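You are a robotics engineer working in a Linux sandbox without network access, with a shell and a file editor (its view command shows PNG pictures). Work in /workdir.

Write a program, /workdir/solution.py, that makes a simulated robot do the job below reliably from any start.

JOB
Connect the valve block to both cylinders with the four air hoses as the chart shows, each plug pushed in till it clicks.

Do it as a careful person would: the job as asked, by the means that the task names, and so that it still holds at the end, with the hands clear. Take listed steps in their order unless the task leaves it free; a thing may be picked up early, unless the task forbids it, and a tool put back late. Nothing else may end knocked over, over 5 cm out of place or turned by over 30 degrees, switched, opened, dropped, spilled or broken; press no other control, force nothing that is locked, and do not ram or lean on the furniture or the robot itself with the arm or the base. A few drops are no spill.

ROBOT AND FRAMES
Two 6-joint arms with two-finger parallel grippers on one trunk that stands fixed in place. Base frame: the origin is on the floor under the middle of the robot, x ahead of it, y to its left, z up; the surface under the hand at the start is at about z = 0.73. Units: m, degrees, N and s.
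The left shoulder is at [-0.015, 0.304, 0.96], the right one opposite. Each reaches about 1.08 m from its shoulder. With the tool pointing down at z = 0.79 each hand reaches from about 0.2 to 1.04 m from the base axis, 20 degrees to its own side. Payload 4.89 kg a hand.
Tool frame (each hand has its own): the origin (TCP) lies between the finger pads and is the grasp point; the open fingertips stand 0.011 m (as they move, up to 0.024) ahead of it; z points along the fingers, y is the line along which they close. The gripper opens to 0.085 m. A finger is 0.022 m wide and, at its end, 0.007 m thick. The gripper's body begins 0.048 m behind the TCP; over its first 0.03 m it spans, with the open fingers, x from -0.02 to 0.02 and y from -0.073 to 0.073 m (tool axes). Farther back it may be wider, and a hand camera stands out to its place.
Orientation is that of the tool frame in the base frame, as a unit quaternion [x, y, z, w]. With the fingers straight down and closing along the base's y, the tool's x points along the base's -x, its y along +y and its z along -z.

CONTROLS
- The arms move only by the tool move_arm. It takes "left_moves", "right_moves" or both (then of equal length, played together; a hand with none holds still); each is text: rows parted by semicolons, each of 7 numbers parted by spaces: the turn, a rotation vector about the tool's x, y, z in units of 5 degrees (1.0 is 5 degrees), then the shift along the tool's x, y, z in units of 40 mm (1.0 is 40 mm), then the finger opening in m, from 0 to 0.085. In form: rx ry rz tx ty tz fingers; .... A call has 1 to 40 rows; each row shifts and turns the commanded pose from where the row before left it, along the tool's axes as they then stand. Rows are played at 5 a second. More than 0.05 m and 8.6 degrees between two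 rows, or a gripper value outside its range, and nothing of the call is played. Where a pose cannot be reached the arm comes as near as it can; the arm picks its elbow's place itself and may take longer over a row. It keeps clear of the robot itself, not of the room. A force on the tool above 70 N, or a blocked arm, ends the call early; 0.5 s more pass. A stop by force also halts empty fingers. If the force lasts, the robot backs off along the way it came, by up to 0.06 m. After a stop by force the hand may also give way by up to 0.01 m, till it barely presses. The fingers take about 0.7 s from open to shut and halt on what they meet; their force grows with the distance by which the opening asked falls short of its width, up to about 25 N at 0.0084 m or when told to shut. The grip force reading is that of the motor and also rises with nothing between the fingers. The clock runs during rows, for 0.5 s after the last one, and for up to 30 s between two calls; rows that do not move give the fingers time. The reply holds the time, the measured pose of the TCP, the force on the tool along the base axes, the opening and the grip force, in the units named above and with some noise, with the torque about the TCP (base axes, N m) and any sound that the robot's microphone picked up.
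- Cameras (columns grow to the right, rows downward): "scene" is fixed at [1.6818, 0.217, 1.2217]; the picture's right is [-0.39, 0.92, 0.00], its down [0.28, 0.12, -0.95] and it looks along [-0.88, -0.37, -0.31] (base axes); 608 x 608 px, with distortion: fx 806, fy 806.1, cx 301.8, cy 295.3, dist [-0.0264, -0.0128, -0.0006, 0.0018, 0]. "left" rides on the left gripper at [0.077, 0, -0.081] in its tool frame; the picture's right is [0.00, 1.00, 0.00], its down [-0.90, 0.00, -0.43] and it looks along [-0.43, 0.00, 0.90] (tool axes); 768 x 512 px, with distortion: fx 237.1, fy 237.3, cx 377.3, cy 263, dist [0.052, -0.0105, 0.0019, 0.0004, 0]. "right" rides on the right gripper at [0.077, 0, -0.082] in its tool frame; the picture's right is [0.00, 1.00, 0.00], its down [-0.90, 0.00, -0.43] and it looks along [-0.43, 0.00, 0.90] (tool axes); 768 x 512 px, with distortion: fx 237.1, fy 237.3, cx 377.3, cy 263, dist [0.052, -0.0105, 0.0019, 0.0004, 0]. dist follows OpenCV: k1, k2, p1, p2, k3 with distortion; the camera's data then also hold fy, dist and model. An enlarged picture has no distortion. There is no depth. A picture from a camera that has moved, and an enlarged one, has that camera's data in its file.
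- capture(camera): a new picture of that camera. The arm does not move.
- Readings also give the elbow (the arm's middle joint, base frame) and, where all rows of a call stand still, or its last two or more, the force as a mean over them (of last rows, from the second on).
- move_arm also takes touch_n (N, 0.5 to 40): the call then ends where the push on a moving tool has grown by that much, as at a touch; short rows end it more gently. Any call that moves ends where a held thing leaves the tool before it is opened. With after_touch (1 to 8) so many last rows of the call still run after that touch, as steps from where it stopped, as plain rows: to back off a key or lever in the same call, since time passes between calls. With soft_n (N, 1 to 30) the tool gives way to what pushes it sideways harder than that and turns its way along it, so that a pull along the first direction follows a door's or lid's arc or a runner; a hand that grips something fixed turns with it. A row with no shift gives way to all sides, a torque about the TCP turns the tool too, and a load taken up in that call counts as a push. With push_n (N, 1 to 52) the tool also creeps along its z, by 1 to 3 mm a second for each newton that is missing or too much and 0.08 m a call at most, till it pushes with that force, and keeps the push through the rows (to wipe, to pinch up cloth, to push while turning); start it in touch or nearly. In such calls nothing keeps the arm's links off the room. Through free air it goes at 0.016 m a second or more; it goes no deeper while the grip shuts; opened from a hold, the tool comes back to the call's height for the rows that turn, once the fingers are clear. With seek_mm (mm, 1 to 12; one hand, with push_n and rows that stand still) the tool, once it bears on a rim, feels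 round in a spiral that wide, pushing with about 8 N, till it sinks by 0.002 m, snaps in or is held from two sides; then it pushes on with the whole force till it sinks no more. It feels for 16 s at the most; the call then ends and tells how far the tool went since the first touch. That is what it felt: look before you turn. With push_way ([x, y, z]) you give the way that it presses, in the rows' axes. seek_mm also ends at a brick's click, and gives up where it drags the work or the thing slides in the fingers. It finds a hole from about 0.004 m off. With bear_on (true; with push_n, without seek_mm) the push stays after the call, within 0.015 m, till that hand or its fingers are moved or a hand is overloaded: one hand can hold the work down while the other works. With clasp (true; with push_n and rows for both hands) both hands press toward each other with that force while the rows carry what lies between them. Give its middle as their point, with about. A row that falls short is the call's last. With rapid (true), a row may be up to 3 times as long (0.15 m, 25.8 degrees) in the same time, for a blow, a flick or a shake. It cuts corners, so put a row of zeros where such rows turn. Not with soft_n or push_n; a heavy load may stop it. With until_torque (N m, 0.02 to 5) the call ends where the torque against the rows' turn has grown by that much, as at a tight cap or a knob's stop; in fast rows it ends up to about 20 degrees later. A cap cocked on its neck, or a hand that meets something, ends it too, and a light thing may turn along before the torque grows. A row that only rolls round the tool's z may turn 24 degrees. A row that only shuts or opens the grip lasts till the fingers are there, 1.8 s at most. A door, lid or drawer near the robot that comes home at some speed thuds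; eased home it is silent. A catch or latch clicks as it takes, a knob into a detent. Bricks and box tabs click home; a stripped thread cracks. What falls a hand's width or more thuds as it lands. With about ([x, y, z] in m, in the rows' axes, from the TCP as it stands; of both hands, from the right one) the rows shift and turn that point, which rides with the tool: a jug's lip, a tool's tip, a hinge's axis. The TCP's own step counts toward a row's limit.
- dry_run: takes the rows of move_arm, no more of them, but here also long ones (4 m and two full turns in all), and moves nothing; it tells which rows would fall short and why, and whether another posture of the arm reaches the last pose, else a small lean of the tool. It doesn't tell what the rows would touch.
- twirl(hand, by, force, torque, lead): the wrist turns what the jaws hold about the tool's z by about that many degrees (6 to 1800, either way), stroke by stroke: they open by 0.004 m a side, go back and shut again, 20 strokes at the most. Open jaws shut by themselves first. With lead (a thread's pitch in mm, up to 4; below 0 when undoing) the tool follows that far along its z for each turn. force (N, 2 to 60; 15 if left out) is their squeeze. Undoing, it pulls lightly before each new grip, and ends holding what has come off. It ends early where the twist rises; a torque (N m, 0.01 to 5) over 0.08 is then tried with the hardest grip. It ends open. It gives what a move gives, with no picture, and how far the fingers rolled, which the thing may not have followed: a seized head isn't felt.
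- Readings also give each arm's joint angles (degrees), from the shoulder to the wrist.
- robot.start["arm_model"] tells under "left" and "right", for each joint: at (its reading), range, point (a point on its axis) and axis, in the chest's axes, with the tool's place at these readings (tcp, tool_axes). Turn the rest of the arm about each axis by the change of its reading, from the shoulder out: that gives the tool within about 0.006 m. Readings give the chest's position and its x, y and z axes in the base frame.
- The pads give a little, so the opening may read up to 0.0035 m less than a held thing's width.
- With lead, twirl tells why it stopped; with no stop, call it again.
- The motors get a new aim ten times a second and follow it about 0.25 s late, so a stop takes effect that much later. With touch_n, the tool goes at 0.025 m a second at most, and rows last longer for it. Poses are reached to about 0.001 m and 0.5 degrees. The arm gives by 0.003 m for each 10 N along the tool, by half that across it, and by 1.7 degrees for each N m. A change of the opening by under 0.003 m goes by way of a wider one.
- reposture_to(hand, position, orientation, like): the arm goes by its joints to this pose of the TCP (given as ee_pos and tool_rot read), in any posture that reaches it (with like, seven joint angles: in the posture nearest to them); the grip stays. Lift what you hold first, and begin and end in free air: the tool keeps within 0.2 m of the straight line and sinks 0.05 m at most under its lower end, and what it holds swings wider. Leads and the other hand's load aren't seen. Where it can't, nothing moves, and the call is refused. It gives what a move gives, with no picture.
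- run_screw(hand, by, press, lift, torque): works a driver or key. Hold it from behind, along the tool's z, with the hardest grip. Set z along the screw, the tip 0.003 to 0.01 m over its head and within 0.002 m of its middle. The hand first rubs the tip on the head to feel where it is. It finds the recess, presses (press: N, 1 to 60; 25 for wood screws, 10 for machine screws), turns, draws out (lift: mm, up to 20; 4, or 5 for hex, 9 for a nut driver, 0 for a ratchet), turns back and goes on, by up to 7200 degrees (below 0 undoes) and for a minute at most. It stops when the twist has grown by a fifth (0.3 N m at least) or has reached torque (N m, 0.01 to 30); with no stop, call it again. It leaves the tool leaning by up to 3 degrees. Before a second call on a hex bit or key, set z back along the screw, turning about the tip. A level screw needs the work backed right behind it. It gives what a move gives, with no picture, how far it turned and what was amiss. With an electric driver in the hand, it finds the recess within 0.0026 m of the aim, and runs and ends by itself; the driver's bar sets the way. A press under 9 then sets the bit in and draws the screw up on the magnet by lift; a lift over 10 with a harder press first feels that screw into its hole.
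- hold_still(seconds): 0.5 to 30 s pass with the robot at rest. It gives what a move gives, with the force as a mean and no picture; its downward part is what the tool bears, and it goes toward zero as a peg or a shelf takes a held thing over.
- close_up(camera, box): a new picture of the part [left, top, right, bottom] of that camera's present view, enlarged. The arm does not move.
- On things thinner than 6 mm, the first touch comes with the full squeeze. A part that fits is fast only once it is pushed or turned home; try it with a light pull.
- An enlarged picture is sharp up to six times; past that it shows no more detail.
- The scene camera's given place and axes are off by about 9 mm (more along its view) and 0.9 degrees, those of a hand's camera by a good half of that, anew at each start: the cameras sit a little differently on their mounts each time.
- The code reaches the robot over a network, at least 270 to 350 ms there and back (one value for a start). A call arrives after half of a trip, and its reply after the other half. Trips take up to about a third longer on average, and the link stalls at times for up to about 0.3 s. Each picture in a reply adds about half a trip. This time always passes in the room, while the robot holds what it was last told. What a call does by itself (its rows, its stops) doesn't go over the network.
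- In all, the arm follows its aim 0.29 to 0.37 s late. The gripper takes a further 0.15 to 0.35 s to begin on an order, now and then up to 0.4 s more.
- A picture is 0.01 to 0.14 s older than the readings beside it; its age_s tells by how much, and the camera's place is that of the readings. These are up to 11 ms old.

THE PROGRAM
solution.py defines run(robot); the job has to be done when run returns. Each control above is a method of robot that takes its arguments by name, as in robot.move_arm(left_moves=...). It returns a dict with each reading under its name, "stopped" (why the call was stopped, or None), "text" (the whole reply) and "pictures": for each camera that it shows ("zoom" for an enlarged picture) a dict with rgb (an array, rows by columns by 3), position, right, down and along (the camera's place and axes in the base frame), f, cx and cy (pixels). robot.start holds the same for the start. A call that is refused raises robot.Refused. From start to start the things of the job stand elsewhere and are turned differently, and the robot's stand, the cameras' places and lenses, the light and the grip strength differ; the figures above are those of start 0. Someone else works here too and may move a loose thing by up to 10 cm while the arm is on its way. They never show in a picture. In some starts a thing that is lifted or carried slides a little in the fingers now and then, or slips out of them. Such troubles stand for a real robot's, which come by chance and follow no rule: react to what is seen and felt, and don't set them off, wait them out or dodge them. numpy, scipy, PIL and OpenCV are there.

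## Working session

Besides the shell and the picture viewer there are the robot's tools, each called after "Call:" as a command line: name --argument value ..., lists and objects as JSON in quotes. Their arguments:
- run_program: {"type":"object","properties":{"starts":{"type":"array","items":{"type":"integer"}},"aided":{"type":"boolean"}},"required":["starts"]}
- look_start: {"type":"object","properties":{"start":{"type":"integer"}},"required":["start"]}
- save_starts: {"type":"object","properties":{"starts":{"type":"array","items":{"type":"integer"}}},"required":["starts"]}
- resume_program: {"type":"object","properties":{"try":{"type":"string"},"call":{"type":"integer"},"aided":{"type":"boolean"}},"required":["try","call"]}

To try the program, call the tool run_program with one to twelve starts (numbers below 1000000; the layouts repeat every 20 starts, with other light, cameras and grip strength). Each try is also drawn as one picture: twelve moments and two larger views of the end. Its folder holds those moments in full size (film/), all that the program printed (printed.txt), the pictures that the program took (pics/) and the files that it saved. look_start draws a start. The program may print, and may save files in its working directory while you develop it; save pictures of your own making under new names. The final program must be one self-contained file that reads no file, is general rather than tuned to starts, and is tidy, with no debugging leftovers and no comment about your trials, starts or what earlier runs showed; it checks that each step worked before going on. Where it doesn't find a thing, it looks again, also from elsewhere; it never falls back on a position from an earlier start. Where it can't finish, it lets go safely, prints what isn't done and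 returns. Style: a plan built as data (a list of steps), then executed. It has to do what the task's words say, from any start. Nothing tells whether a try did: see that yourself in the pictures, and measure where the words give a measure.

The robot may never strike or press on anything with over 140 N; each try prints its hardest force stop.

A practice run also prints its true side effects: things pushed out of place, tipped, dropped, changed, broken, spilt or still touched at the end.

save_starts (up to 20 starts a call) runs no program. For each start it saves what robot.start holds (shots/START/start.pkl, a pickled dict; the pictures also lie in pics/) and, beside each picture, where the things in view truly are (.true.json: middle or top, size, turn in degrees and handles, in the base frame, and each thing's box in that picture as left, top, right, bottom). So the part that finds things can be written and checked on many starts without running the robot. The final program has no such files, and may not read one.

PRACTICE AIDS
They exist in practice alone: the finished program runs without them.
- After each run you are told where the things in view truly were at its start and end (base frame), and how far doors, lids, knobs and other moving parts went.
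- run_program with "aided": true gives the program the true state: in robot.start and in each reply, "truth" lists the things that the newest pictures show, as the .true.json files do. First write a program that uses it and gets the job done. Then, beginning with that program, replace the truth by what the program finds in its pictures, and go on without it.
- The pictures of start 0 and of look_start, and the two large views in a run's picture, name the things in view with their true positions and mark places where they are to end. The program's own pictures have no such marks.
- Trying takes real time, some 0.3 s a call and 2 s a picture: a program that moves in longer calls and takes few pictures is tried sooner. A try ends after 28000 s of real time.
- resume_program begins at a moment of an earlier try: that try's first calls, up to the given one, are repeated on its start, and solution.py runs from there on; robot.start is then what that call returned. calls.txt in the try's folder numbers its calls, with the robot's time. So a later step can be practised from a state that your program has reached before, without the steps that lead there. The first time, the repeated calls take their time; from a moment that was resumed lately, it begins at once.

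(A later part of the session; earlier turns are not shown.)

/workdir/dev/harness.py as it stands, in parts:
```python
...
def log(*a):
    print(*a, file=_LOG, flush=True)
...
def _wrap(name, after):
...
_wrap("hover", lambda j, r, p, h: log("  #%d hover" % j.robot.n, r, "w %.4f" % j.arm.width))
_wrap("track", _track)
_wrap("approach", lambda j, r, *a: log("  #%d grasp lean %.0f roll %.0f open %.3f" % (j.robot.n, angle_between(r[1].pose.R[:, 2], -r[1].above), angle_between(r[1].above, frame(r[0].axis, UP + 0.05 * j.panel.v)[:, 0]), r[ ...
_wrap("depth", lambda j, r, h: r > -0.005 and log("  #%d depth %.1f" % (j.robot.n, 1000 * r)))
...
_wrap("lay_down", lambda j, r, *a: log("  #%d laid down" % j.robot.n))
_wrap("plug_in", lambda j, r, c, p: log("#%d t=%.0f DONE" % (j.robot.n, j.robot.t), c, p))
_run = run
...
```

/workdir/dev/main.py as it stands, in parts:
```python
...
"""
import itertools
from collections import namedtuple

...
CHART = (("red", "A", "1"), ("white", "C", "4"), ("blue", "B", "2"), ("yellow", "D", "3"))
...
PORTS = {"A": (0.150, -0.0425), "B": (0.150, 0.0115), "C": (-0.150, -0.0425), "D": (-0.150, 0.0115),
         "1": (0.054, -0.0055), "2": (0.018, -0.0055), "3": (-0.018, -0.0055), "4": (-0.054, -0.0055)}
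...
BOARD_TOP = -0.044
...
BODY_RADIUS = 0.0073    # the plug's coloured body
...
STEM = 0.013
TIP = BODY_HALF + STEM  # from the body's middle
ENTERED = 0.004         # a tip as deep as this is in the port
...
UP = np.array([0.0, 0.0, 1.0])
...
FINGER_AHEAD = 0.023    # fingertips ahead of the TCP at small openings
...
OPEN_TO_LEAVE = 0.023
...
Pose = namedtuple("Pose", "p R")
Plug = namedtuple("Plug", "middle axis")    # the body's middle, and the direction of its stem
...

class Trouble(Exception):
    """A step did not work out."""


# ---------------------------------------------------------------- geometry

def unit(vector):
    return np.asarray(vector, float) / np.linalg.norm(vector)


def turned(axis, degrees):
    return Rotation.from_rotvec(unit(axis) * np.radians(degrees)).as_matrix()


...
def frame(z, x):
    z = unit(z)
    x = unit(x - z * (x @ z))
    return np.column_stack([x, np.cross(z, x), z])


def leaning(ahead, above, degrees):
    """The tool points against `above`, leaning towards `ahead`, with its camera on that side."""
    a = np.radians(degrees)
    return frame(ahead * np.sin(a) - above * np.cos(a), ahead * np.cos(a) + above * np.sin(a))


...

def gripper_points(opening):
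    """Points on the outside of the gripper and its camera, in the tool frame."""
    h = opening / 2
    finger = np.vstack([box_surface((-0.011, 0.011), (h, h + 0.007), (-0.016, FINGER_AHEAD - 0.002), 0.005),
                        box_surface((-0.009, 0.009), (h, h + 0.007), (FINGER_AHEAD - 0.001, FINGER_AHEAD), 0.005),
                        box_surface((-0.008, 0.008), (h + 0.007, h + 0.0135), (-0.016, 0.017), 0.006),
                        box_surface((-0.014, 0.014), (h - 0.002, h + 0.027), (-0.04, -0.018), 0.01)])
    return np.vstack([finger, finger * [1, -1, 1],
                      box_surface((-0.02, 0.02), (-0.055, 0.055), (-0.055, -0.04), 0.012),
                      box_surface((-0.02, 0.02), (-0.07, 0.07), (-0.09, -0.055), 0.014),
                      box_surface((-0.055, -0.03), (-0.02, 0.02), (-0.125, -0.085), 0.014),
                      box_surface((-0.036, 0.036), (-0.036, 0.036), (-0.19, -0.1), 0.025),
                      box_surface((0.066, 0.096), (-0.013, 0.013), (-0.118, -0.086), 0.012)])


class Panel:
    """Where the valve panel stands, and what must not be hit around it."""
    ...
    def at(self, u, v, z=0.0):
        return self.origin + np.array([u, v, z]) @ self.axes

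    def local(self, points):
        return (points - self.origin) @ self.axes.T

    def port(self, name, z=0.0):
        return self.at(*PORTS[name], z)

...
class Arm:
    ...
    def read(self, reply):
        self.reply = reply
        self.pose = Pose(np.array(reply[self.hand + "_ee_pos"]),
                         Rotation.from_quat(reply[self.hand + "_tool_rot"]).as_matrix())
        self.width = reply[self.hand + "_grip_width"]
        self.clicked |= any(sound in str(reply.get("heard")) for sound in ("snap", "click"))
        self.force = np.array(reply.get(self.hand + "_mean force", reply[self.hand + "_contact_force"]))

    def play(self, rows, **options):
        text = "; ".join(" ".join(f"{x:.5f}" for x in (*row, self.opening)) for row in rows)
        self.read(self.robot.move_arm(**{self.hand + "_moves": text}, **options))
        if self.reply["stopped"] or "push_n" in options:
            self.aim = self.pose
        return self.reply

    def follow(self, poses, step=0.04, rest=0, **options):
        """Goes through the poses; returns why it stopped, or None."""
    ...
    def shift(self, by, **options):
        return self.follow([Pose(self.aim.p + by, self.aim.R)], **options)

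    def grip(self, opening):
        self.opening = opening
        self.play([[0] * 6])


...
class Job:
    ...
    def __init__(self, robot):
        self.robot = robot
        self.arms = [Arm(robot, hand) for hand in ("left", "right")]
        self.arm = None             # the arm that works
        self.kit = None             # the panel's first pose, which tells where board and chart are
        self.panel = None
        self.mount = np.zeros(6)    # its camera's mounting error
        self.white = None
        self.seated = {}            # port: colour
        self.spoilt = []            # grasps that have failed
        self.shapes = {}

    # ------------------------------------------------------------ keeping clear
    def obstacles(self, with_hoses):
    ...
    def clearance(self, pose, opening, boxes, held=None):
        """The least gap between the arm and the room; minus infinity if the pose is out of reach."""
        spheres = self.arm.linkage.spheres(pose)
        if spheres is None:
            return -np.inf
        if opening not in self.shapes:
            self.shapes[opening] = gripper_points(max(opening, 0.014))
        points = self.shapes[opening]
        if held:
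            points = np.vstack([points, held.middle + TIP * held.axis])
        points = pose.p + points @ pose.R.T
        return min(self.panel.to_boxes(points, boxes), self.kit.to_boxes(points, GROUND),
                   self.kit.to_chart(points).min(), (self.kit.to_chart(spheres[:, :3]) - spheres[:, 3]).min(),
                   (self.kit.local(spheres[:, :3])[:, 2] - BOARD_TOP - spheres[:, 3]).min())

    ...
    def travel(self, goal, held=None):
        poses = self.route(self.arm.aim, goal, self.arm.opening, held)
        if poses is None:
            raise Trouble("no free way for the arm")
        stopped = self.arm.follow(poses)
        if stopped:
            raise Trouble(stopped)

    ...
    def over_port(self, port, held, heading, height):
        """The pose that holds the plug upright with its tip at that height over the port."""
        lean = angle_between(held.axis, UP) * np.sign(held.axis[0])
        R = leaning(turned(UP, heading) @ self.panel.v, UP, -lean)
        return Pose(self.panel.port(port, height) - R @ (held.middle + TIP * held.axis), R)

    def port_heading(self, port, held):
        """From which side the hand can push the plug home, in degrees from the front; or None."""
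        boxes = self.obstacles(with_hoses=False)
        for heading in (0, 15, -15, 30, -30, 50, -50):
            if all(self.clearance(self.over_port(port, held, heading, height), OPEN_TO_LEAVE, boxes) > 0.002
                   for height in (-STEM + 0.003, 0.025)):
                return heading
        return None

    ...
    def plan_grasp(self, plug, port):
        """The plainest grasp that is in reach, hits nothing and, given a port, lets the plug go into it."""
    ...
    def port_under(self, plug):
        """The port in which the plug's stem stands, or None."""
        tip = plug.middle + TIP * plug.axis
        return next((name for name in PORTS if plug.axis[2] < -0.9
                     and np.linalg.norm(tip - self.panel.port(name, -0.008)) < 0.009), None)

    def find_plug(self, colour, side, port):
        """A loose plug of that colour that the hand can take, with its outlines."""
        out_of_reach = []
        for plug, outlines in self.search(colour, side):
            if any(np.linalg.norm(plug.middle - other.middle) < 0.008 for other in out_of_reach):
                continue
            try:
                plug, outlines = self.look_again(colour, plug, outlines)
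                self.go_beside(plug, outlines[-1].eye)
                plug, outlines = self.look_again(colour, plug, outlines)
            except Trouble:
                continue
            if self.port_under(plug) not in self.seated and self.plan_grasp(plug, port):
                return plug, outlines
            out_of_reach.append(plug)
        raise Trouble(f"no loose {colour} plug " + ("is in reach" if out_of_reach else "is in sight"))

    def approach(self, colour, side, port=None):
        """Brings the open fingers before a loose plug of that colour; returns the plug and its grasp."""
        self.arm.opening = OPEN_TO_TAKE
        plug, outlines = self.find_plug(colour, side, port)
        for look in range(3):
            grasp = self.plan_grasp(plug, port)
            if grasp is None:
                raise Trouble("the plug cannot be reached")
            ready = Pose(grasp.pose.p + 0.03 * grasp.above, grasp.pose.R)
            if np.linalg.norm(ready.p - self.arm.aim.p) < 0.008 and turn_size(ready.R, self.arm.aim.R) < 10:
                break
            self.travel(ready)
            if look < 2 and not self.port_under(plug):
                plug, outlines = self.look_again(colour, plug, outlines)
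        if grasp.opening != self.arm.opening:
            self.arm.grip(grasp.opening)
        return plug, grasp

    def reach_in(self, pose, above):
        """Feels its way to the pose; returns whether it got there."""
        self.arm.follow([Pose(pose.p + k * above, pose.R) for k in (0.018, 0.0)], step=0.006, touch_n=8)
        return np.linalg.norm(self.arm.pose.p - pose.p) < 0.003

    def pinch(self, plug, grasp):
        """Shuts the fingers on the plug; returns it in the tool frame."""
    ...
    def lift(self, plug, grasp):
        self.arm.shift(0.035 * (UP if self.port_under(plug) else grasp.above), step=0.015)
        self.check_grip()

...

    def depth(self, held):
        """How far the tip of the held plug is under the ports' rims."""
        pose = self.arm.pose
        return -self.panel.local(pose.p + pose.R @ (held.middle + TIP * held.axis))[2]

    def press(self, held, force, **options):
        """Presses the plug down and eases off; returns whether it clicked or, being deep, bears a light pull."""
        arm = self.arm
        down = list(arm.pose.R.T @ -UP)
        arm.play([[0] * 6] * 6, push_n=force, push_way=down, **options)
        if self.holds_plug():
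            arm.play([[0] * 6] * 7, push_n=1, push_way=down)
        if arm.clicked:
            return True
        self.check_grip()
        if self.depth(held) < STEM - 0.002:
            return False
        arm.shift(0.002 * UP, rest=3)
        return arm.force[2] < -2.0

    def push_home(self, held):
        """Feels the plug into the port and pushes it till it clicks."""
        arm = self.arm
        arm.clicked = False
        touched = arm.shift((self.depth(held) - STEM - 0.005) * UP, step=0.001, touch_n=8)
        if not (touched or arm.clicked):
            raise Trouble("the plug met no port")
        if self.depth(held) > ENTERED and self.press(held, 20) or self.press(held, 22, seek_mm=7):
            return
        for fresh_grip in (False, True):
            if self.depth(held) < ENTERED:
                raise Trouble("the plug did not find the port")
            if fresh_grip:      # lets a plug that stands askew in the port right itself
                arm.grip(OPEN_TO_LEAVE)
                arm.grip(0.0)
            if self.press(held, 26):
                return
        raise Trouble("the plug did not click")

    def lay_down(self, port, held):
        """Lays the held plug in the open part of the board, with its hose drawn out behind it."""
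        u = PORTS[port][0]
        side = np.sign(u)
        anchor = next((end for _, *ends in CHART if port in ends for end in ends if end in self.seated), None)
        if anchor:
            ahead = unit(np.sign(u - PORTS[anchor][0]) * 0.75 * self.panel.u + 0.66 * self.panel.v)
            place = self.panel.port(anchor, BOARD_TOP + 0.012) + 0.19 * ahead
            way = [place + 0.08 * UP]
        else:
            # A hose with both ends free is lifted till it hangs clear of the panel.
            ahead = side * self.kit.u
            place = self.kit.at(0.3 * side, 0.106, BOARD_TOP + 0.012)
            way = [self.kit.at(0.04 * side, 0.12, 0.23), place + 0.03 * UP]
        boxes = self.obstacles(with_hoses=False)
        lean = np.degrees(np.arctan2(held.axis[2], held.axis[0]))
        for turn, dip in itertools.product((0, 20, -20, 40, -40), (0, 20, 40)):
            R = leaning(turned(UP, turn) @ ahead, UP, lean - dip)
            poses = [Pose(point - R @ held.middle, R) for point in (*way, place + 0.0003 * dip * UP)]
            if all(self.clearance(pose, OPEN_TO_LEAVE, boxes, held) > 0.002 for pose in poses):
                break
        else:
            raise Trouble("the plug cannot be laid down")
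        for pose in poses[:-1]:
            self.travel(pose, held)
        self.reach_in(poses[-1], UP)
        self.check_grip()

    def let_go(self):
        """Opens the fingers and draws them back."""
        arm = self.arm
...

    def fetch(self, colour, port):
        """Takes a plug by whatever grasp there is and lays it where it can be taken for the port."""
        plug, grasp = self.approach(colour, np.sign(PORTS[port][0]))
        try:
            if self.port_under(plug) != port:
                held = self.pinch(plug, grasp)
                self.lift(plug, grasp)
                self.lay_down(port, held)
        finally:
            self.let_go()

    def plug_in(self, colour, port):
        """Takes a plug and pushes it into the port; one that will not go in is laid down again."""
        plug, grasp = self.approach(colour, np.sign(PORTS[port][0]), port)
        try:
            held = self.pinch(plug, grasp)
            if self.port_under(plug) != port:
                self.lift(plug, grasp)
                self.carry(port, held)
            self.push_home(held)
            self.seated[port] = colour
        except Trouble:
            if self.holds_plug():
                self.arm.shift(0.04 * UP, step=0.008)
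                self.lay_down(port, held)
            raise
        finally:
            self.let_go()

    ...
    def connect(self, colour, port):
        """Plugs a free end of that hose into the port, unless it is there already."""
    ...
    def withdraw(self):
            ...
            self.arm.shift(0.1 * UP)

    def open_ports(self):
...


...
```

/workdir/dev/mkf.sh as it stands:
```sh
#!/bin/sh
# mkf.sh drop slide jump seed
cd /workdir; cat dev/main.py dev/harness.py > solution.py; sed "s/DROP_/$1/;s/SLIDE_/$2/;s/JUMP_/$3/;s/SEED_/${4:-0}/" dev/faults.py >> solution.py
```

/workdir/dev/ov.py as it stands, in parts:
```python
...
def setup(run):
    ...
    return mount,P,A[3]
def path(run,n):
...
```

```bash
cd /workdir; python3 - <<'E'
s=open('dev/main.py').read()
def rep(a,b):
    global s
    assert s.count(a)==1,(s.count(a),a)
    s=s.replace(a,b)
def between(a,b,new):
    global s
    i=s.index(a); j=s.index(b,i) if b else len(s)
    s=s[:i]+new+s[j:]
rep('''class Trouble(Exception):
    """A step did not work out."""
''','''class Trouble(Exception):
    """A step did not work out."""


class OutOfReach(Trouble):
    """A plug is seen, but there is no room to grasp it."""

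    def __init__(self, plug):
        super().__init__("the plug cannot be grasped where it lies")
        self.plug = plug
''')
rep('''        raise Trouble(f"no loose {colour} plug " + ("is in reach" if out_of_reach else "is in sight"))''',
'''        raise OutOfReach(out_of_reach[0]) if out_of_reach else Trouble("no loose plug of that colour is in sight")''')
rep('''            if self.port_under(plug) not in self.seated and self.plan_grasp(plug, port):
                return plug, outlines
''','''            if self.port_under(plug) in self.seated:
                continue
            if self.plan_grasp(plug, port):
                return plug, outlines
''')
rep('''                raise Trouble("the plug cannot be reached")
''','''                raise OutOfReach(plug)
''')
rep('''        self.spoilt = []  ''','''        self.aim_off = np.zeros(3)  # where ports were felt, from where they were seen
        self.spoilt = []  ''')
rep("return Pose(self.panel.port(port, height) - R @","return Pose(self.panel.port(port, height) + self.aim_off - R @")
rep('''        if opening not in self.shapes:
            self.shapes[opening] = gripper_points(max(opening, 0.014))
        points = self.shapes[opening]
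        if held:
            points = np.vstack([points, held.middle + TIP * held.axis])
''','''        if held:
            points = np.vstack([gripper_points(2 * BODY_RADIUS), held.middle + TIP * held.axis])
        else:
            points = gripper_points(opening)
''')
rep("        self.shapes = {}\n","")
rep("def gripper_points(opening):","@functools.lru_cache(maxsize=None)\ndef gripper_points(opening):")
rep("import itertools\n","import functools\nimport itertools\n")
between('    def depth(self','    def press(','''    def tip(self, held):
        return self.arm.pose.p + self.arm.pose.R @ (held.middle + TIP * held.axis)

    def depth(self, held):
        """How far the tip of the held plug is under the ports' rims."""
        return -self.panel.local(self.tip(held))[2]

''')
between('    def push_home(','    def lay_down(','''    def push_home(self, held):
        """Feels the plug into the port and pushes it till it clicks."""
        arm, start = self.arm, self.arm.aim
        arm.clicked = False
        for spiral in (7, 11):
            touched = arm.shift((self.depth(held) - STEM - 0.005) * UP, step=0.001, touch_n=8)
            if not (touched or arm.clicked):
                raise Trouble("the plug met no port")
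            if (self.depth(held) > ENTERED and self.press(held, 20) or self.press(held, 22, seek_mm=spiral)
                    or self.depth(held) > ENTERED and self.press(held, 26)):
                return
            if self.depth(held) > 2 * ENTERED:
                # A fresh grip lets a plug that stands askew in the port right itself.
                arm.grip(OPEN_TO_LEAVE)
                arm.grip(0.0)
                if self.press(held, 26):
                    return
            arm.follow([Pose(arm.pose.p + 0.01 * UP, start.R), start], step=0.004)
        raise Trouble("the plug did not click")

''')
between('        if anchor:\n','        boxes = self.obstacles(with_hoses=False)\n        lean =','''        if anchor:
            place = self.panel.at(PORTS[anchor][0] + 0.12 * np.sign(u - PORTS[anchor][0]), 0.115, BOARD_TOP + 0.012)
            ahead = unit((place - self.panel.port(anchor)) * [1, 1, 0])
            way = [place + 0.08 * UP]
        else:
            # A hose with both ends free is lifted till it hangs clear of the panel.
            place = self.kit.at(0.3 * side, 0.115, BOARD_TOP + 0.012)
            ahead = side * self.kit.u
            way = [self.kit.at(0.04 * side, 0.14, 0.23), place + 0.03 * UP]
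''')
rep("if all(self.clearance(pose, OPEN_TO_LEAVE, boxes, held) > 0.002 for pose in poses):","if all(self.clearance(pose, 0.0, boxes, held) > 0.002 for pose in poses):")
between('    def fetch(self','    def plug_in(','''    def drag(self, plug):
        """Draws a plug towards the front under the shut fingertips."""
        arm = self.arm
        boxes = self.obstacles(with_hoses=False)
        along = frame(UP, plug.axis + 0.01 * self.panel.u)[:, 0]
        tips = plug.middle + (BODY_RADIUS + 0.008) * UP
        for lean, turn in itertools.product((0, 15, -15, 30, -30), (0, 180, 90, -90)):
            R = leaning(turned(UP, turn) @ along, UP, lean)
            poses = [Pose(tips - FINGER_AHEAD * R[:, 2] + offset, R)
                     for offset in (0.04 * UP, 0.0, 0.03 * self.panel.v, 0.06 * self.panel.v)]
            if all(self.clearance(pose, 0.0, boxes) > 0.0 for pose in poses):
                break
        else:
            raise OutOfReach(plug)
        arm.opening = 0.0
        self.travel(poses[0])
        self.reach_in(poses[1], UP)
        push = dict(push_n=4, push_way=list(R.T @ -UP))
        arm.play([[0] * 6] * 6, **push)
        arm.shift(0.06 * self.panel.v, step=0.004, **push)
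        arm.shift(0.05 * UP, step=0.015)

    def fetch(self, colour, port):
        """Moves a plug, by whatever grasp there is, to where it can be taken for the port."""
        try:
            plug, grasp = self.approach(colour, np.sign(PORTS[port][0]))
        except OutOfReach as trouble:
            self.drag(trouble.plug)
            return
        try:
            if self.port_under(plug) != port:
                held = self.pinch(plug, grasp)
                self.lift(plug, grasp)
                self.lay_down(port, held)
        finally:
            self.let_go()

''')
rep('''            self.seated[port] = colour
        except Trouble:''','''            self.seated[port] = colour
            self.aim_off += 0.4 * np.clip(self.tip(held) - self.panel.port(port) - self.aim_off, -0.003, 0.003) * [1, 1, 0]
        except Trouble:''')
open('dev/main.py','w').write(s)
h=open('dev/harness.py').read()
h=h.replace('"DONE" % (j.robot.n, j.robot.t), c, p))','X').replace('DONE" % (j.robot.n, j.robot.t), c, p))','DONE" % (j.robot.n, j.robot.t), c, p, "aim", j.aim_off[:2] * 1000))')
h=h.replace('_wrap("track", _track)','_wrap("track", _track)\n_wrap("drag", lambda j, r, *a: log("  #%d dragged, laid down" % j.robot.n))')
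open('dev/harness.py','w').write(h)
E
cat > dev/mkr.py <<'E'
# mkr.py RUN seated colour port : practice build that resumes with the job state of that run
import sys; sys.path.insert(0,'dev'); run,seated,colour,port=sys.argv[1:5]
from ov import *; import pickle,json
mount,P,white=setup(run); hand=[l for l in open(run+'/log.txt') if l.startswith('survey')][0].split()[1]
src=open('dev/main.py').read()+open('dev/harness.py').read()+f'''
def _run(robot):
    j = Job(robot); j.arm = j.arms[{int(hand=='right')}]; j.mount = np.array({mount.tolist()}); j.kit = j.panel = Panel({P.origin.tolist()}, {P.yaw}); j.white = np.array({white.tolist()})
    j.seated = {{p: c for c, *e in CHART for p in e if p in {seated!r}}}
    j.arm.play([[0] * 6]); j.start_pose = j.arm.pose; robot.start["pictures"] = robot.capture(camera=j.arm.hand)["pictures"]
    log("survey", j.arm.hand, "mount", np.degrees(j.mount[:3]) * 10, j.mount[3:] * 1000, "origin", j.panel.origin * 1000, "yaw %.2f" % np.degrees(j.panel.yaw), "white", j.white)
    j.fetch({colour!r}, {port!r}); j.TRIES = 3; j.connect({colour!r}, {port!r}); j.withdraw(); print(j.open_ports())
'''
open('solution.py','w').write(src)
E
grep -n -A3 "INJECT drop at 0.42 \[58" runs/022_start25/log.txt | cut -c1-100; grep -A12 "INJECT drop at 0.42 \[58" runs/022_start25/log.txt | grep -m1 TROUBLE; python3 dev/mkr.py runs/022_start25 A red 1; python3 dev/t_plan.py 0
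```

```text
63:   INJECT drop at 0.42 [58.7 55.4 60.5]
64-  #101 TROUBLE in plug_in the held thing left the tool
65-The red plug for port 1: the held thing left the tool.
66-  #103 track 7 5 by [0. 0.] 0.00 at [0. 0.] 0.00 err [-2.4 -0.1]
  #101 TROUBLE in plug_in the held thing left the tool
0 right 11111111 111111 111111 A:45/3/-12/0 1:45/3/0/0 C:45/3/0/0 4:45/3/-12/0 B:45/3/-12/0 2:45/3/0/0 D:45/3/0/0 3:45/3/-6/0 rows 838 lim 5 [] 4sTraceback (most recent call last):
  File "/workdir/dev/mkr.py", line 4, in <module>
    mount,P,white=setup(run); hand=[l for l in open(run+'/log.txt') if l.startswith('survey')][0].split()[1]
                  ~~~~~^^^^^
  File "/workdir/dev/ov.py", line 5, in setup
    l=[x for x in open(run+'/log.txt') if x.startswith('survey')][0]
                       ~~~^~~~~~~~~~~
TypeError: unsupported operand type(s) for +: 'function' and 'str'
```

```bash
cd /workdir; sed -i "s/^import sys; sys.path.insert(0,'dev'); run,seated,colour,port=sys.argv\[1:5\]/import sys; sys.path.insert(0,'dev')/; s/^from ov import \*; import pickle,json/from ov import *; run,seated,colour,port=sys.argv[1:5]/" dev/mkr.py; python3 dev/mkr.py runs/022_start25 A red 1; tail -8 solution.py | cut -c1-150
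```

```text
    print("calls", spy.n, "sim %.0f s" % spy.t, "real %.0f s" % (_time.time() - t))

def _run(robot):
    j = Job(robot); j.arm = j.arms[1]; j.mount = np.array([-0.013089969389957472, -0.004537856055185257, 0.0017453292519943296, -0.0, 0.0015, 0.0034])
    j.seated = {p: c for c, *e in CHART for p in e if p in 'A'}
    j.arm.play([[0] * 6]); j.start_pose = j.arm.pose; robot.start["pictures"] = robot.capture(camera=j.arm.hand)["pictures"]
    log("survey", j.arm.hand, "mount", np.degrees(j.mount[:3]) * 10, j.mount[3:] * 1000, "origin", j.panel.origin * 1000, "yaw %.2f" % np.degrees(j.pa
    j.fetch('red', '1'); j.TRIES = 3; j.connect('red', '1'); j.withdraw(); print(j.open_ports())
```

Call:
resume_program --try "022_start25" --call 101 --aided true

```text
start 25: the program ran to its end; ended at 370 s after 69 calls; force stops 0; side effects: none; picture: runs/023_start25/film.png
truly, at the start (base frame, m): red air hose middle [0.821, -0.241, 0.744]; red hose plug middle [0.956, -0.238, 0.747], turned 116.0 degrees; red hose plug middle [0.686, -0.244, 0.747], turned -101.0 degrees; blue air hose middle [0.82, -0.196, 0.744]; blue hose plug middle [0.955, -0.193, 0.747], turned -99.0 degrees; blue hose plug middle [0.684, -0.199, 0.747], turned 129.0 degrees; yellow air hose middle [0.46, -0.204, 0.744]; yellow hose plug middle [0.596, -0.201, 0.747], turned 141.0 degrees; yellow hose plug middle [0.325, -0.208, 0.747], turned -99.0 degrees; white air hose middle [0.461, -0.249, 0.744]; white hose plug middle [0.597, -0.246, 0.747], turned -94.0 degrees; white hose plug middle [0.326, -0.253, 0.747], turned 106.0 degrees; hose chart middle [0.589, -0.515, 0.903], turned -178.0 degrees; hose kit board middle [0.642, -0.293, 0.735], turned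 -179.0 degrees; valve panel middle [0.644, -0.351, 0.762], turned -179.0 degrees
truly, at the end (base frame, m): red air hose middle [0.786, -0.334, 0.808]; red hose plug middle [0.795, -0.389, 0.794], turned -90.0 degrees; red hose plug middle [0.693, -0.315, 0.757], turned -99.0 degrees; blue air hose middle [0.82, -0.196, 0.744]; blue hose plug middle [0.955, -0.193, 0.747], turned -81.0 degrees; blue hose plug middle [0.684, -0.199, 0.747], turned 82.0 degrees; yellow air hose middle [0.46, -0.204, 0.744]; yellow hose plug middle [0.595, -0.201, 0.747], turned -6.0 degrees; yellow hose plug middle [0.325, -0.208, 0.747], turned -86.0 degrees; white air hose middle [0.461, -0.249, 0.744]; white hose plug middle [0.597, -0.246, 0.747], turned -75.0 degrees; white hose plug middle [0.326, -0.253, 0.747], turned 73.0 degrees; hose kit board middle [0.642, -0.293, 0.735], turned -179.0 degrees; valve panel middle [0.644, -0.351, 0.762], turned -179.0 degrees; hose chart middle [0.589, -0.515, 0.903], turned -178.0 degrees
['red hose in port 1', 'white hose in port C', 'white hose in port 4', 'blue hose in port B', 'blue hose in port 2', 'yellow hose in port D', 'yellow hose in port 3']
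calls 69 sim 370 s real 253 s
```

```bash
cd /workdir; grep -v "track\|loose red" runs/023_start25/log.txt | uniq | cut -c1-190 | head -40
```

```text
survey right mount [-7.5 -2.6  1. ] [-0.   1.5  3.4] origin [ 641.6 -351.1  784. ] yaw 1.47 white [197.8 202.2 203.7]
    truth [(([152., -42.,  14.]), ([   0,    0, -100])), (([ 56.,  36., -26.]), ([-98,  -2, -19]))]
  #7 look [ 52.4  35.  -27. ] ax[-96  -6 -28] err[-3.5 -0.9 -0.6] ang 6 tilt 74/79 misfit 0.4 hose 0.77
  #9 look [ 52.5  35.2 -27. ] ax[-98  -2 -21] err[-3.5 -0.6 -0.7] ang 1 tilt 78/79 misfit 0.5 hose 0.69
    truth [(([152., -42.,  14.]), ([   0,    0, -100])), (([ 56.,  36., -26.]), ([-98,  -2, -19]))]
  #16 look [150.6 -44.3  12.8] ax[  -7    0 -100] err[-1.8 -2.5 -0.9] ang 4 tilt 4/1 misfit 1.2 hose 0.52
  #17 look [151.4 -44.8  13.4] ax[ -9   7 -99] err[-1.  -3.  -0.3] ang 6 tilt 6/1 misfit 1.7 hose 0.38
    truth [(([152., -42.,  14.]), ([   0,    0, -100])), (([ 56.,  36., -26.]), ([-98,  -2, -19]))]
   #21 move_arm {'touch_n': 8} the force on the tool changed by as much as was asked; the commanded p heard: None [] F [-0.1, 0.7, 1.3]
   #22 move_arm {'push_n': 4}  heard: None [] F [0.0, 0.5, 3.4]
   #23 move_arm {'push_n': 4}  heard: None [] F [0.1, -0.4, 0.6]
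  #24 dragged, laid down
    truth [(([152., -42.,  14.]), ([   0,    0, -100])), (([ 56.,  35., -26.]), ([-98,  -7, -19]))]
  #29 look [ 52.6  34.5 -26.9] ax[-95 -10 -28] err[-3.3 -0.5 -0.6] ang 6 tilt 74/80 misfit 0.3 hose 0.77
  #31 look [ 52.7  34.6 -27.2] ax[-98  -5 -19] err[-3.2 -0.4 -0.9] ang 1 tilt 79/80 misfit 0.4 hose 0.67
    truth [(([152., -42.,  14.]), ([   0,    0, -100])), (([ 56.,  35., -26.]), ([-98,  -7, -19]))]
  #39 TROUBLE in plug_in the plug cannot be grasped where it lies
The red plug for port 1: the plug cannot be grasped where it lies.
    truth [(([152., -42.,  14.]), ([   0,    0, -100])), (([ 56.,  35., -26.]), ([-98,  -7, -19]))]
  #44 look [ 52.6  34.4 -27. ] ax[-95 -11 -29] err[-3.4 -0.6 -0.7] ang 7 tilt 73/80 misfit 0.4 hose 0.75
  #46 look [ 52.7  34.5 -27.4] ax[-98  -5 -19] err[-3.2 -0.5 -1.1] ang 1 tilt 79/80 misfit 0.6 hose 0.66
    truth [(([152., -42.,  14.]), ([   0,    0, -100])), (([ 56.,  35., -26.]), ([-98,  -7, -19]))]
  #54 TROUBLE in plug_in the plug cannot be grasped where it lies
The red plug for port 1: the plug cannot be grasped where it lies.
    truth [(([152., -42.,  14.]), ([   0,    0, -100])), (([ 56.,  35., -26.]), ([-98,  -7, -19]))]
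  #59 look [ 52.5  34.4 -27.2] ax[-96  -9 -27] err[-3.4 -0.6 -0.9] ang 5 tilt 75/80 misfit 0.3 hose 0.76
  #60 look [ 52.5  34.3 -27.4] ax[-96 -10 -28] err[-3.5 -0.7 -1.1] ang 6 tilt 74/80 misfit 0.3 hose 0.72
    truth [(([152., -42.,  14.]), ([   0,    0, -100])), (([ 56.,  35., -26.]), ([-98,  -7, -19]))]
The red plug for port 1: the plug cannot be grasped where it lies.
['red hose in port 1', 'white hose in port C', 'white hose in port 4', 'blue hose in port B', 'blue hose in port 2', 'yellow hose in port D', 'yellow hose in port 3']
```

```bash
cd /workdir; python3 - <<'E'
s=open('dev/main.py').read()
def rep(a,b):
    global s
    assert s.count(a)==1,(s.count(a),a)
    s=s.replace(a,b)
rep('''        tips = plug.middle + (BODY_RADIUS + 0.008) * UP
        for lean, turn in itertools.product((0, 15, -15, 30, -30), (0, 180, 90, -90)):
            R = leaning(turned(UP, turn) @ along, UP, lean)
''','''        tips = plug.middle + (BODY_RADIUS + 0.004) * UP + 0.002 * self.panel.v
        for lean, turn in itertools.product((0, 15, 25), (0, 180, 90, -90)):
            R = turned(self.panel.u, -lean) @ frame(-UP, turned(UP, turn) @ along)
''')
rep("            if all(self.clearance(pose, 0.0, boxes) > 0.0 for pose in poses):","            if all(self.clearance(pose, 0.0, boxes) > 0.0025 for pose in poses):")
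open('dev/main.py','w').write(s)
E
cat > dev/t_g3.py <<'E'
import sys; sys.path.insert(0,'dev'); from t_g import *
for s,pos,ax in ((5,(52.5,35,-27),(-98,-2,-19)),(7,(0,44,-30),(-100,0,0)),(7,(0,34,-30),(-100,0,0)),(7,(85,0,-30),(0,100,0)),(7,(122,0,-30),(0,100,0))):
    j=job(s); P=j.panel; j.seated={'A':'x'}; plug=Plug(P.at(*np.array(pos)/1000),unit(np.array(ax)@P.axes)); boxes=j.obstacles(False)
    along = frame(UP, plug.axis + 0.01 * P.u)[:, 0]; tips = plug.middle + (BODY_RADIUS + 0.004) * UP + 0.002 * P.v; o=[]
    for lean, turn in itertools.product((0, 15, 25,35), (0, 180, 90, -90)):
        R = turned(P.u, -lean) @ frame(-UP, turned(UP, turn) @ along)
        o.append('%.1f'%(1000*min(j.clearance(Pose(tips - FINGER_AHEAD * R[:, 2] + offset, R),0.0,boxes) for offset in (0.04 * UP, 0.0, 0.03 * P.v, 0.06 * P.v))))
    print(pos,P.axes@R[:,2],*o)
E
python3 dev/t_g3.py
```

```text
(52.5, 35, -27) [-0.   -0.57 -0.82] -3.2 -inf -0.6 -0.6 -1.1 -inf 0.3 0.3 0.7 -inf 1.2 1.2 2.8 2.8 2.5 2.5
(0, 44, -30) [ 0.   -0.57 -0.82] 6.0 6.0 8.5 8.5 8.0 8.0 9.4 9.4 9.8 9.8 10.4 10.4 11.9 11.9 11.6 11.6
(0, 34, -30) [ 0.   -0.57 -0.82] -4.0 -4.0 -1.5 -1.5 -2.0 -2.0 -0.6 -0.6 -0.2 -0.2 0.4 0.4 1.9 1.9 1.6 1.6
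(85, 0, -30) [ 0.   -0.57 -0.82] -3.6 -3.6 -1.1 -1.1 -3.6 -3.6 -1.1 -1.1 -3.6 -3.6 -1.1 -1.1 -3.6 -3.6 -1.1 -1.1
(122, 0, -30) [ 0.   -0.57 -0.82] -3.6 -3.6 -1.1 -1.1 -3.6 -3.6 -1.1 -1.1 -3.6 -3.6 -1.1 -1.1 -3.6 -3.6 -1.1 -1.1
```

```bash
cd /workdir; python3 - <<'E'
s=open('dev/main.py').read()
def rep(a,b):
    global s
    assert s.count(a)==1,(s.count(a),a)
    s=s.replace(a,b)
def between(a,b,new):
    global s
    i=s.index(a); j=s.index(b,i) if b else len(s)
    s=s[:i]+new+s[j:]
between('class OutOfReach','# ---------------------------------------------------------------- geometry','')
between('    def drag(self','    def fetch(','')
rep('''        try:
            plug, grasp = self.approach(colour, np.sign(PORTS[port][0]))
        except OutOfReach as trouble:
            self.drag(trouble.plug)
            return
''','''        plug, grasp = self.approach(colour, np.sign(PORTS[port][0]))
''')
rep('raise OutOfReach(out_of_reach[0]) if out_of_reach else Trouble("no loose plug of that colour is in sight")','raise Trouble("no loose plug is in " + ("reach" if out_of_reach else "sight"))')
rep('raise OutOfReach(plug)','raise Trouble("the plug cannot be reached")')
open('dev/main.py','w').write(s)
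h=open('dev/harness.py').read()
h=h.replace('_wrap("drag", lambda j, r, *a: log("  #%d dragged, laid down" % j.robot.n))\n','')
open('dev/harness.py','w').write(h)
E
python3 dev/t_plan.py 3; sh dev/mkf.sh 0 0.6 0.25 2
```

```text
3 left 11111111 111111 111111 A:45/3/-0/0 1:45/3/0/0 C:45/3/0/0 4:45/3/-0/0 B:45/3/-0/0 2:45/3/0/0 D:45/3/0/0 3:45/3/-0/0 rows 675 lim 15 [] 3s
```

Call:
run_program --starts '[40,23,29,31]' --aided true

```text
start 40: the program ran to its end; ended at 870 s after 360 calls; force stops 0; side effects: none; picture: runs/024_start40/film.png
truly, at the start (base frame, m): red air hose middle [0.825, -0.243, 0.744]; red hose plug middle [0.961, -0.238, 0.747], turned 116.0 degrees; red hose plug middle [0.69, -0.248, 0.747], turned -100.0 degrees; blue air hose middle [0.824, -0.198, 0.744]; blue hose plug middle [0.959, -0.193, 0.747], turned -99.0 degrees; blue hose plug middle [0.688, -0.203, 0.747], turned 130.0 degrees; yellow air hose middle [0.464, -0.211, 0.744]; yellow hose plug middle [0.599, -0.206, 0.747], turned 142.0 degrees; yellow hose plug middle [0.328, -0.216, 0.747], turned -99.0 degrees; white air hose middle [0.465, -0.256, 0.744]; white hose plug middle [0.601, -0.251, 0.747], turned -93.0 degrees; white hose plug middle [0.33, -0.261, 0.747], turned 107.0 degrees; hose chart middle [0.604, -0.535, 0.903], turned 180.0 degrees; valve panel middle [0.649, -0.356, 0.762], turned -178.0 degrees; hose kit board middle [0.647, -0.298, 0.735], turned -178.0 degrees
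truly, at the end (base frame, m): red air hose middle [0.772, -0.355, 0.834]; red hose plug middle [0.801, -0.392, 0.794], turned -88.0 degrees; red hose plug middle [0.704, -0.359, 0.795], turned 178.0 degrees; blue air hose middle [0.75, -0.344, 0.821]; blue hose plug middle [0.799, -0.338, 0.794], turned -52.0 degrees; blue hose plug middle [0.668, -0.36, 0.794], turned 47.0 degrees; yellow air hose middle [0.569, -0.359, 0.861]; yellow hose plug middle [0.632, -0.361, 0.794], turned -73.0 degrees; yellow hose plug middle [0.499, -0.349, 0.794], turned 94.0 degrees; white air hose middle [0.561, -0.384, 0.863]; white hose plug middle [0.596, -0.362, 0.794], turned -12.0 degrees; white hose plug middle [0.501, -0.403, 0.794], turned 94.0 degrees; hose kit board middle [0.647, -0.298, 0.735], turned -178.0 degrees; valve panel middle [0.65, -0.356, 0.762], turned -178.0 degrees; hose chart middle [0.604, -0.535, 0.903], turned 180.0 degrees
All four hoses are connected.
calls 360 sim 870 s real 1781 s

start 23: the program ran to its end; ended at 815 s after 352 calls; force stops 0; side effects: none; picture: runs/024_start23/film.png
truly, at the start (base frame, m): red air hose middle [0.74, 0.378, 0.744]; red hose plug middle [0.838, 0.471, 0.747], turned 158.0 degrees; red hose plug middle [0.642, 0.284, 0.747], turned -58.0 degrees; blue air hose middle [0.709, 0.41, 0.744]; blue hose plug middle [0.807, 0.504, 0.747], turned -57.0 degrees; blue hose plug middle [0.611, 0.317, 0.747], turned 172.0 degrees; yellow air hose middle [0.449, 0.162, 0.744]; yellow hose plug middle [0.547, 0.255, 0.747], turned -177.0 degrees; yellow hose plug middle [0.351, 0.068, 0.747], turned -57.0 degrees; white air hose middle [0.48, 0.129, 0.744]; white hose plug middle [0.578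, 0.223, 0.747], turned -51.0 degrees; white hose plug middle [0.382, 0.036, 0.747], turned 148.0 degrees; hose chart middle [0.794, 0.054, 0.903], turned -134.0 degrees; valve panel middle [0.683, 0.177, 0.762], turned -136.0 degrees; hose kit board middle [0.643, 0.219, 0.735], turned -136.0 degrees
truly, at the end (base frame, m): red air hose middle [0.76, 0.228, 0.865]; red hose plug middle [0.808, 0.257, 0.794], turned -44.0 degrees; red hose plug middle [0.715, 0.214, 0.794], turned 90.0 degrees; blue air hose middle [0.721, 0.222, 0.826]; blue hose plug middle [0.769, 0.294, 0.794], turned -48.0 degrees; blue hose plug middle [0.69, 0.188, 0.793], turned 48.0 degrees; yellow air hose middle [0.619, 0.12, 0.861]; yellow hose plug middle [0.665, 0.162, 0.794], turned -14.0 degrees; yellow hose plug middle [0.561, 0.078, 0.794], turned 137.0 degrees; white air hose middle [0.619, 0.09, 0.866]; white hose plug middle [0.6, 0.041, 0.794], turned 135.0 degrees; white hose plug middle [0.64, 0.136, 0.794], turned -75.0 degrees; hose kit board middle [0.643, 0.219, 0.735], turned -136.0 degrees; valve panel middle [0.674, 0.178, 0.762], turned -134.0 degrees; hose chart middle [0.794, 0.054, 0.903], turned -134.0 degrees
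All four hoses are connected.
calls 352 sim 814 s real 1648 s

start 29: the program ran to its end; ended at 1178 s after 487 calls; force stops 0; side effects: none; picture: runs/024_start29/film.png
truly, at the start (base frame, m): red air hose middle [0.722, 0.404, 0.744]; red hose plug middle [0.808, 0.508, 0.747], turned 165.0 degrees; red hose plug middle [0.636, 0.299, 0.747], turned -51.0 degrees; blue air hose middle [0.687, 0.432, 0.744]; blue hose plug middle [0.773, 0.537, 0.747], turned -50.0 degrees; blue hose plug middle [0.601, 0.328, 0.747], turned 179.0 degrees; yellow air hose middle [0.458, 0.154, 0.744]; yellow hose plug middle [0.544, 0.259, 0.747], turned -170.0 degrees; yellow hose plug middle [0.372, 0.05, 0.747], turned -50.0 degrees; white air hose middle [0.493, 0.126, 0.744]; white hose plug middle [0.579, 0.23, 0.747], turned -44.0 degrees; white hose plug middle [0.407, 0.021, 0.747], turned 155.0 degrees; hose chart middle [0.823, 0.075, 0.903], turned -135.0 degrees; valve panel middle [0.689, 0.197, 0.762], turned -129.0 degrees; hose kit board middle [0.645, 0.234, 0.735], turned -129.0 degrees
truly, at the end (base frame, m): red air hose middle [0.775, 0.252, 0.865]; red hose plug middle [0.817, 0.287, 0.794], turned -39.0 degrees; red hose plug middle [0.727, 0.236, 0.794], turned 78.0 degrees; blue air hose middle [0.742, 0.259, 0.861]; blue hose plug middle [0.776, 0.321, 0.794], turned -73.0 degrees; blue hose plug middle [0.705, 0.208, 0.794], turned 141.0 degrees; yellow air hose middle [0.635, 0.135, 0.862]; yellow hose plug middle [0.682, 0.18, 0.794], turned 6.0 degrees; yellow hose plug middle [0.585, 0.089, 0.794], turned 142.0 degrees; white air hose middle [0.653, 0.111, 0.862]; white hose plug middle [0.659, 0.153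, 0.794], turned 34.0 degrees; white hose plug middle [0.627, 0.055, 0.794], turned 141.0 degrees; hose kit board middle [0.645, 0.234, 0.735], turned -129.0 degrees; valve panel middle [0.69, 0.198, 0.762], turned -129.0 degrees; hose chart middle [0.823, 0.075, 0.903], turned -135.0 degrees
All four hoses are connected.
calls 487 sim 1178 s real 2634 s

start 31: the program ran to its end; ended at 674 s after 294 calls; force stops 0; side effects: none; picture: runs/024_start31/film.png
truly, at the start (base frame, m): red air hose middle [0.716, 0.389, 0.744]; red hose plug middle [0.809, 0.487, 0.747], turned 161.0 degrees; red hose plug middle [0.623, 0.29, 0.747], turned -55.0 degrees; blue air hose middle [0.683, 0.419, 0.744]; blue hose plug middle [0.776, 0.518, 0.747], turned -54.0 degrees; blue hose plug middle [0.59, 0.321, 0.747], turned 175.0 degrees; yellow air hose middle [0.437, 0.157, 0.744]; yellow hose plug middle [0.529, 0.256, 0.747], turned -174.0 degrees; yellow hose plug middle [0.344, 0.058, 0.747], turned -54.0 degrees; white air hose middle [0.469, 0.126, 0.744]; white hose plug middle [0.562, 0.225, 0.747], turned -48.0 degrees; white hose plug middle [0.377, 0.028, 0.747], turned 151.0 degrees; hose chart middle [0.769, 0.044, 0.903], turned -133.0 degrees; hose kit board middle [0.628, 0.225, 0.735], turned -133.0 degrees; valve panel middle [0.67, 0.185, 0.762], turned -133.0 degrees
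truly, at the end (base frame, m): red air hose middle [0.755, 0.235, 0.865]; red hose plug middle [0.804, 0.265, 0.794], turned -45.0 degrees; red hose plug middle [0.711, 0.221, 0.794], turned 52.0 degrees; blue air hose middle [0.727, 0.242, 0.861]; blue hose plug middle [0.764, 0.302, 0.794], turned -64.0 degrees; blue hose plug middle [0.686, 0.194, 0.794], turned 95.0 degrees; yellow air hose middle [0.616, 0.127, 0.864]; yellow hose plug middle [0.662, 0.168, 0.794], turned 1.0 degrees; yellow hose plug middle [0.557, 0.084, 0.801], turned 141.0 degrees; white air hose middle [0.628, 0.099, 0.863]; white hose plug middle [0.637, 0.142, 0.794], turned 18.0 degrees; white hose plug middle [0.598, 0.047, 0.794], turned 137.0 degrees; hose kit board middle [0.628, 0.225, 0.735], turned -133.0 degrees; valve panel middle [0.67, 0.185, 0.762], turned -133.0 degrees; hose chart middle [0.769, 0.044, 0.903], turned -133.0 degrees
All four hoses are connected.
calls 294 sim 674 s real 1396 s
```

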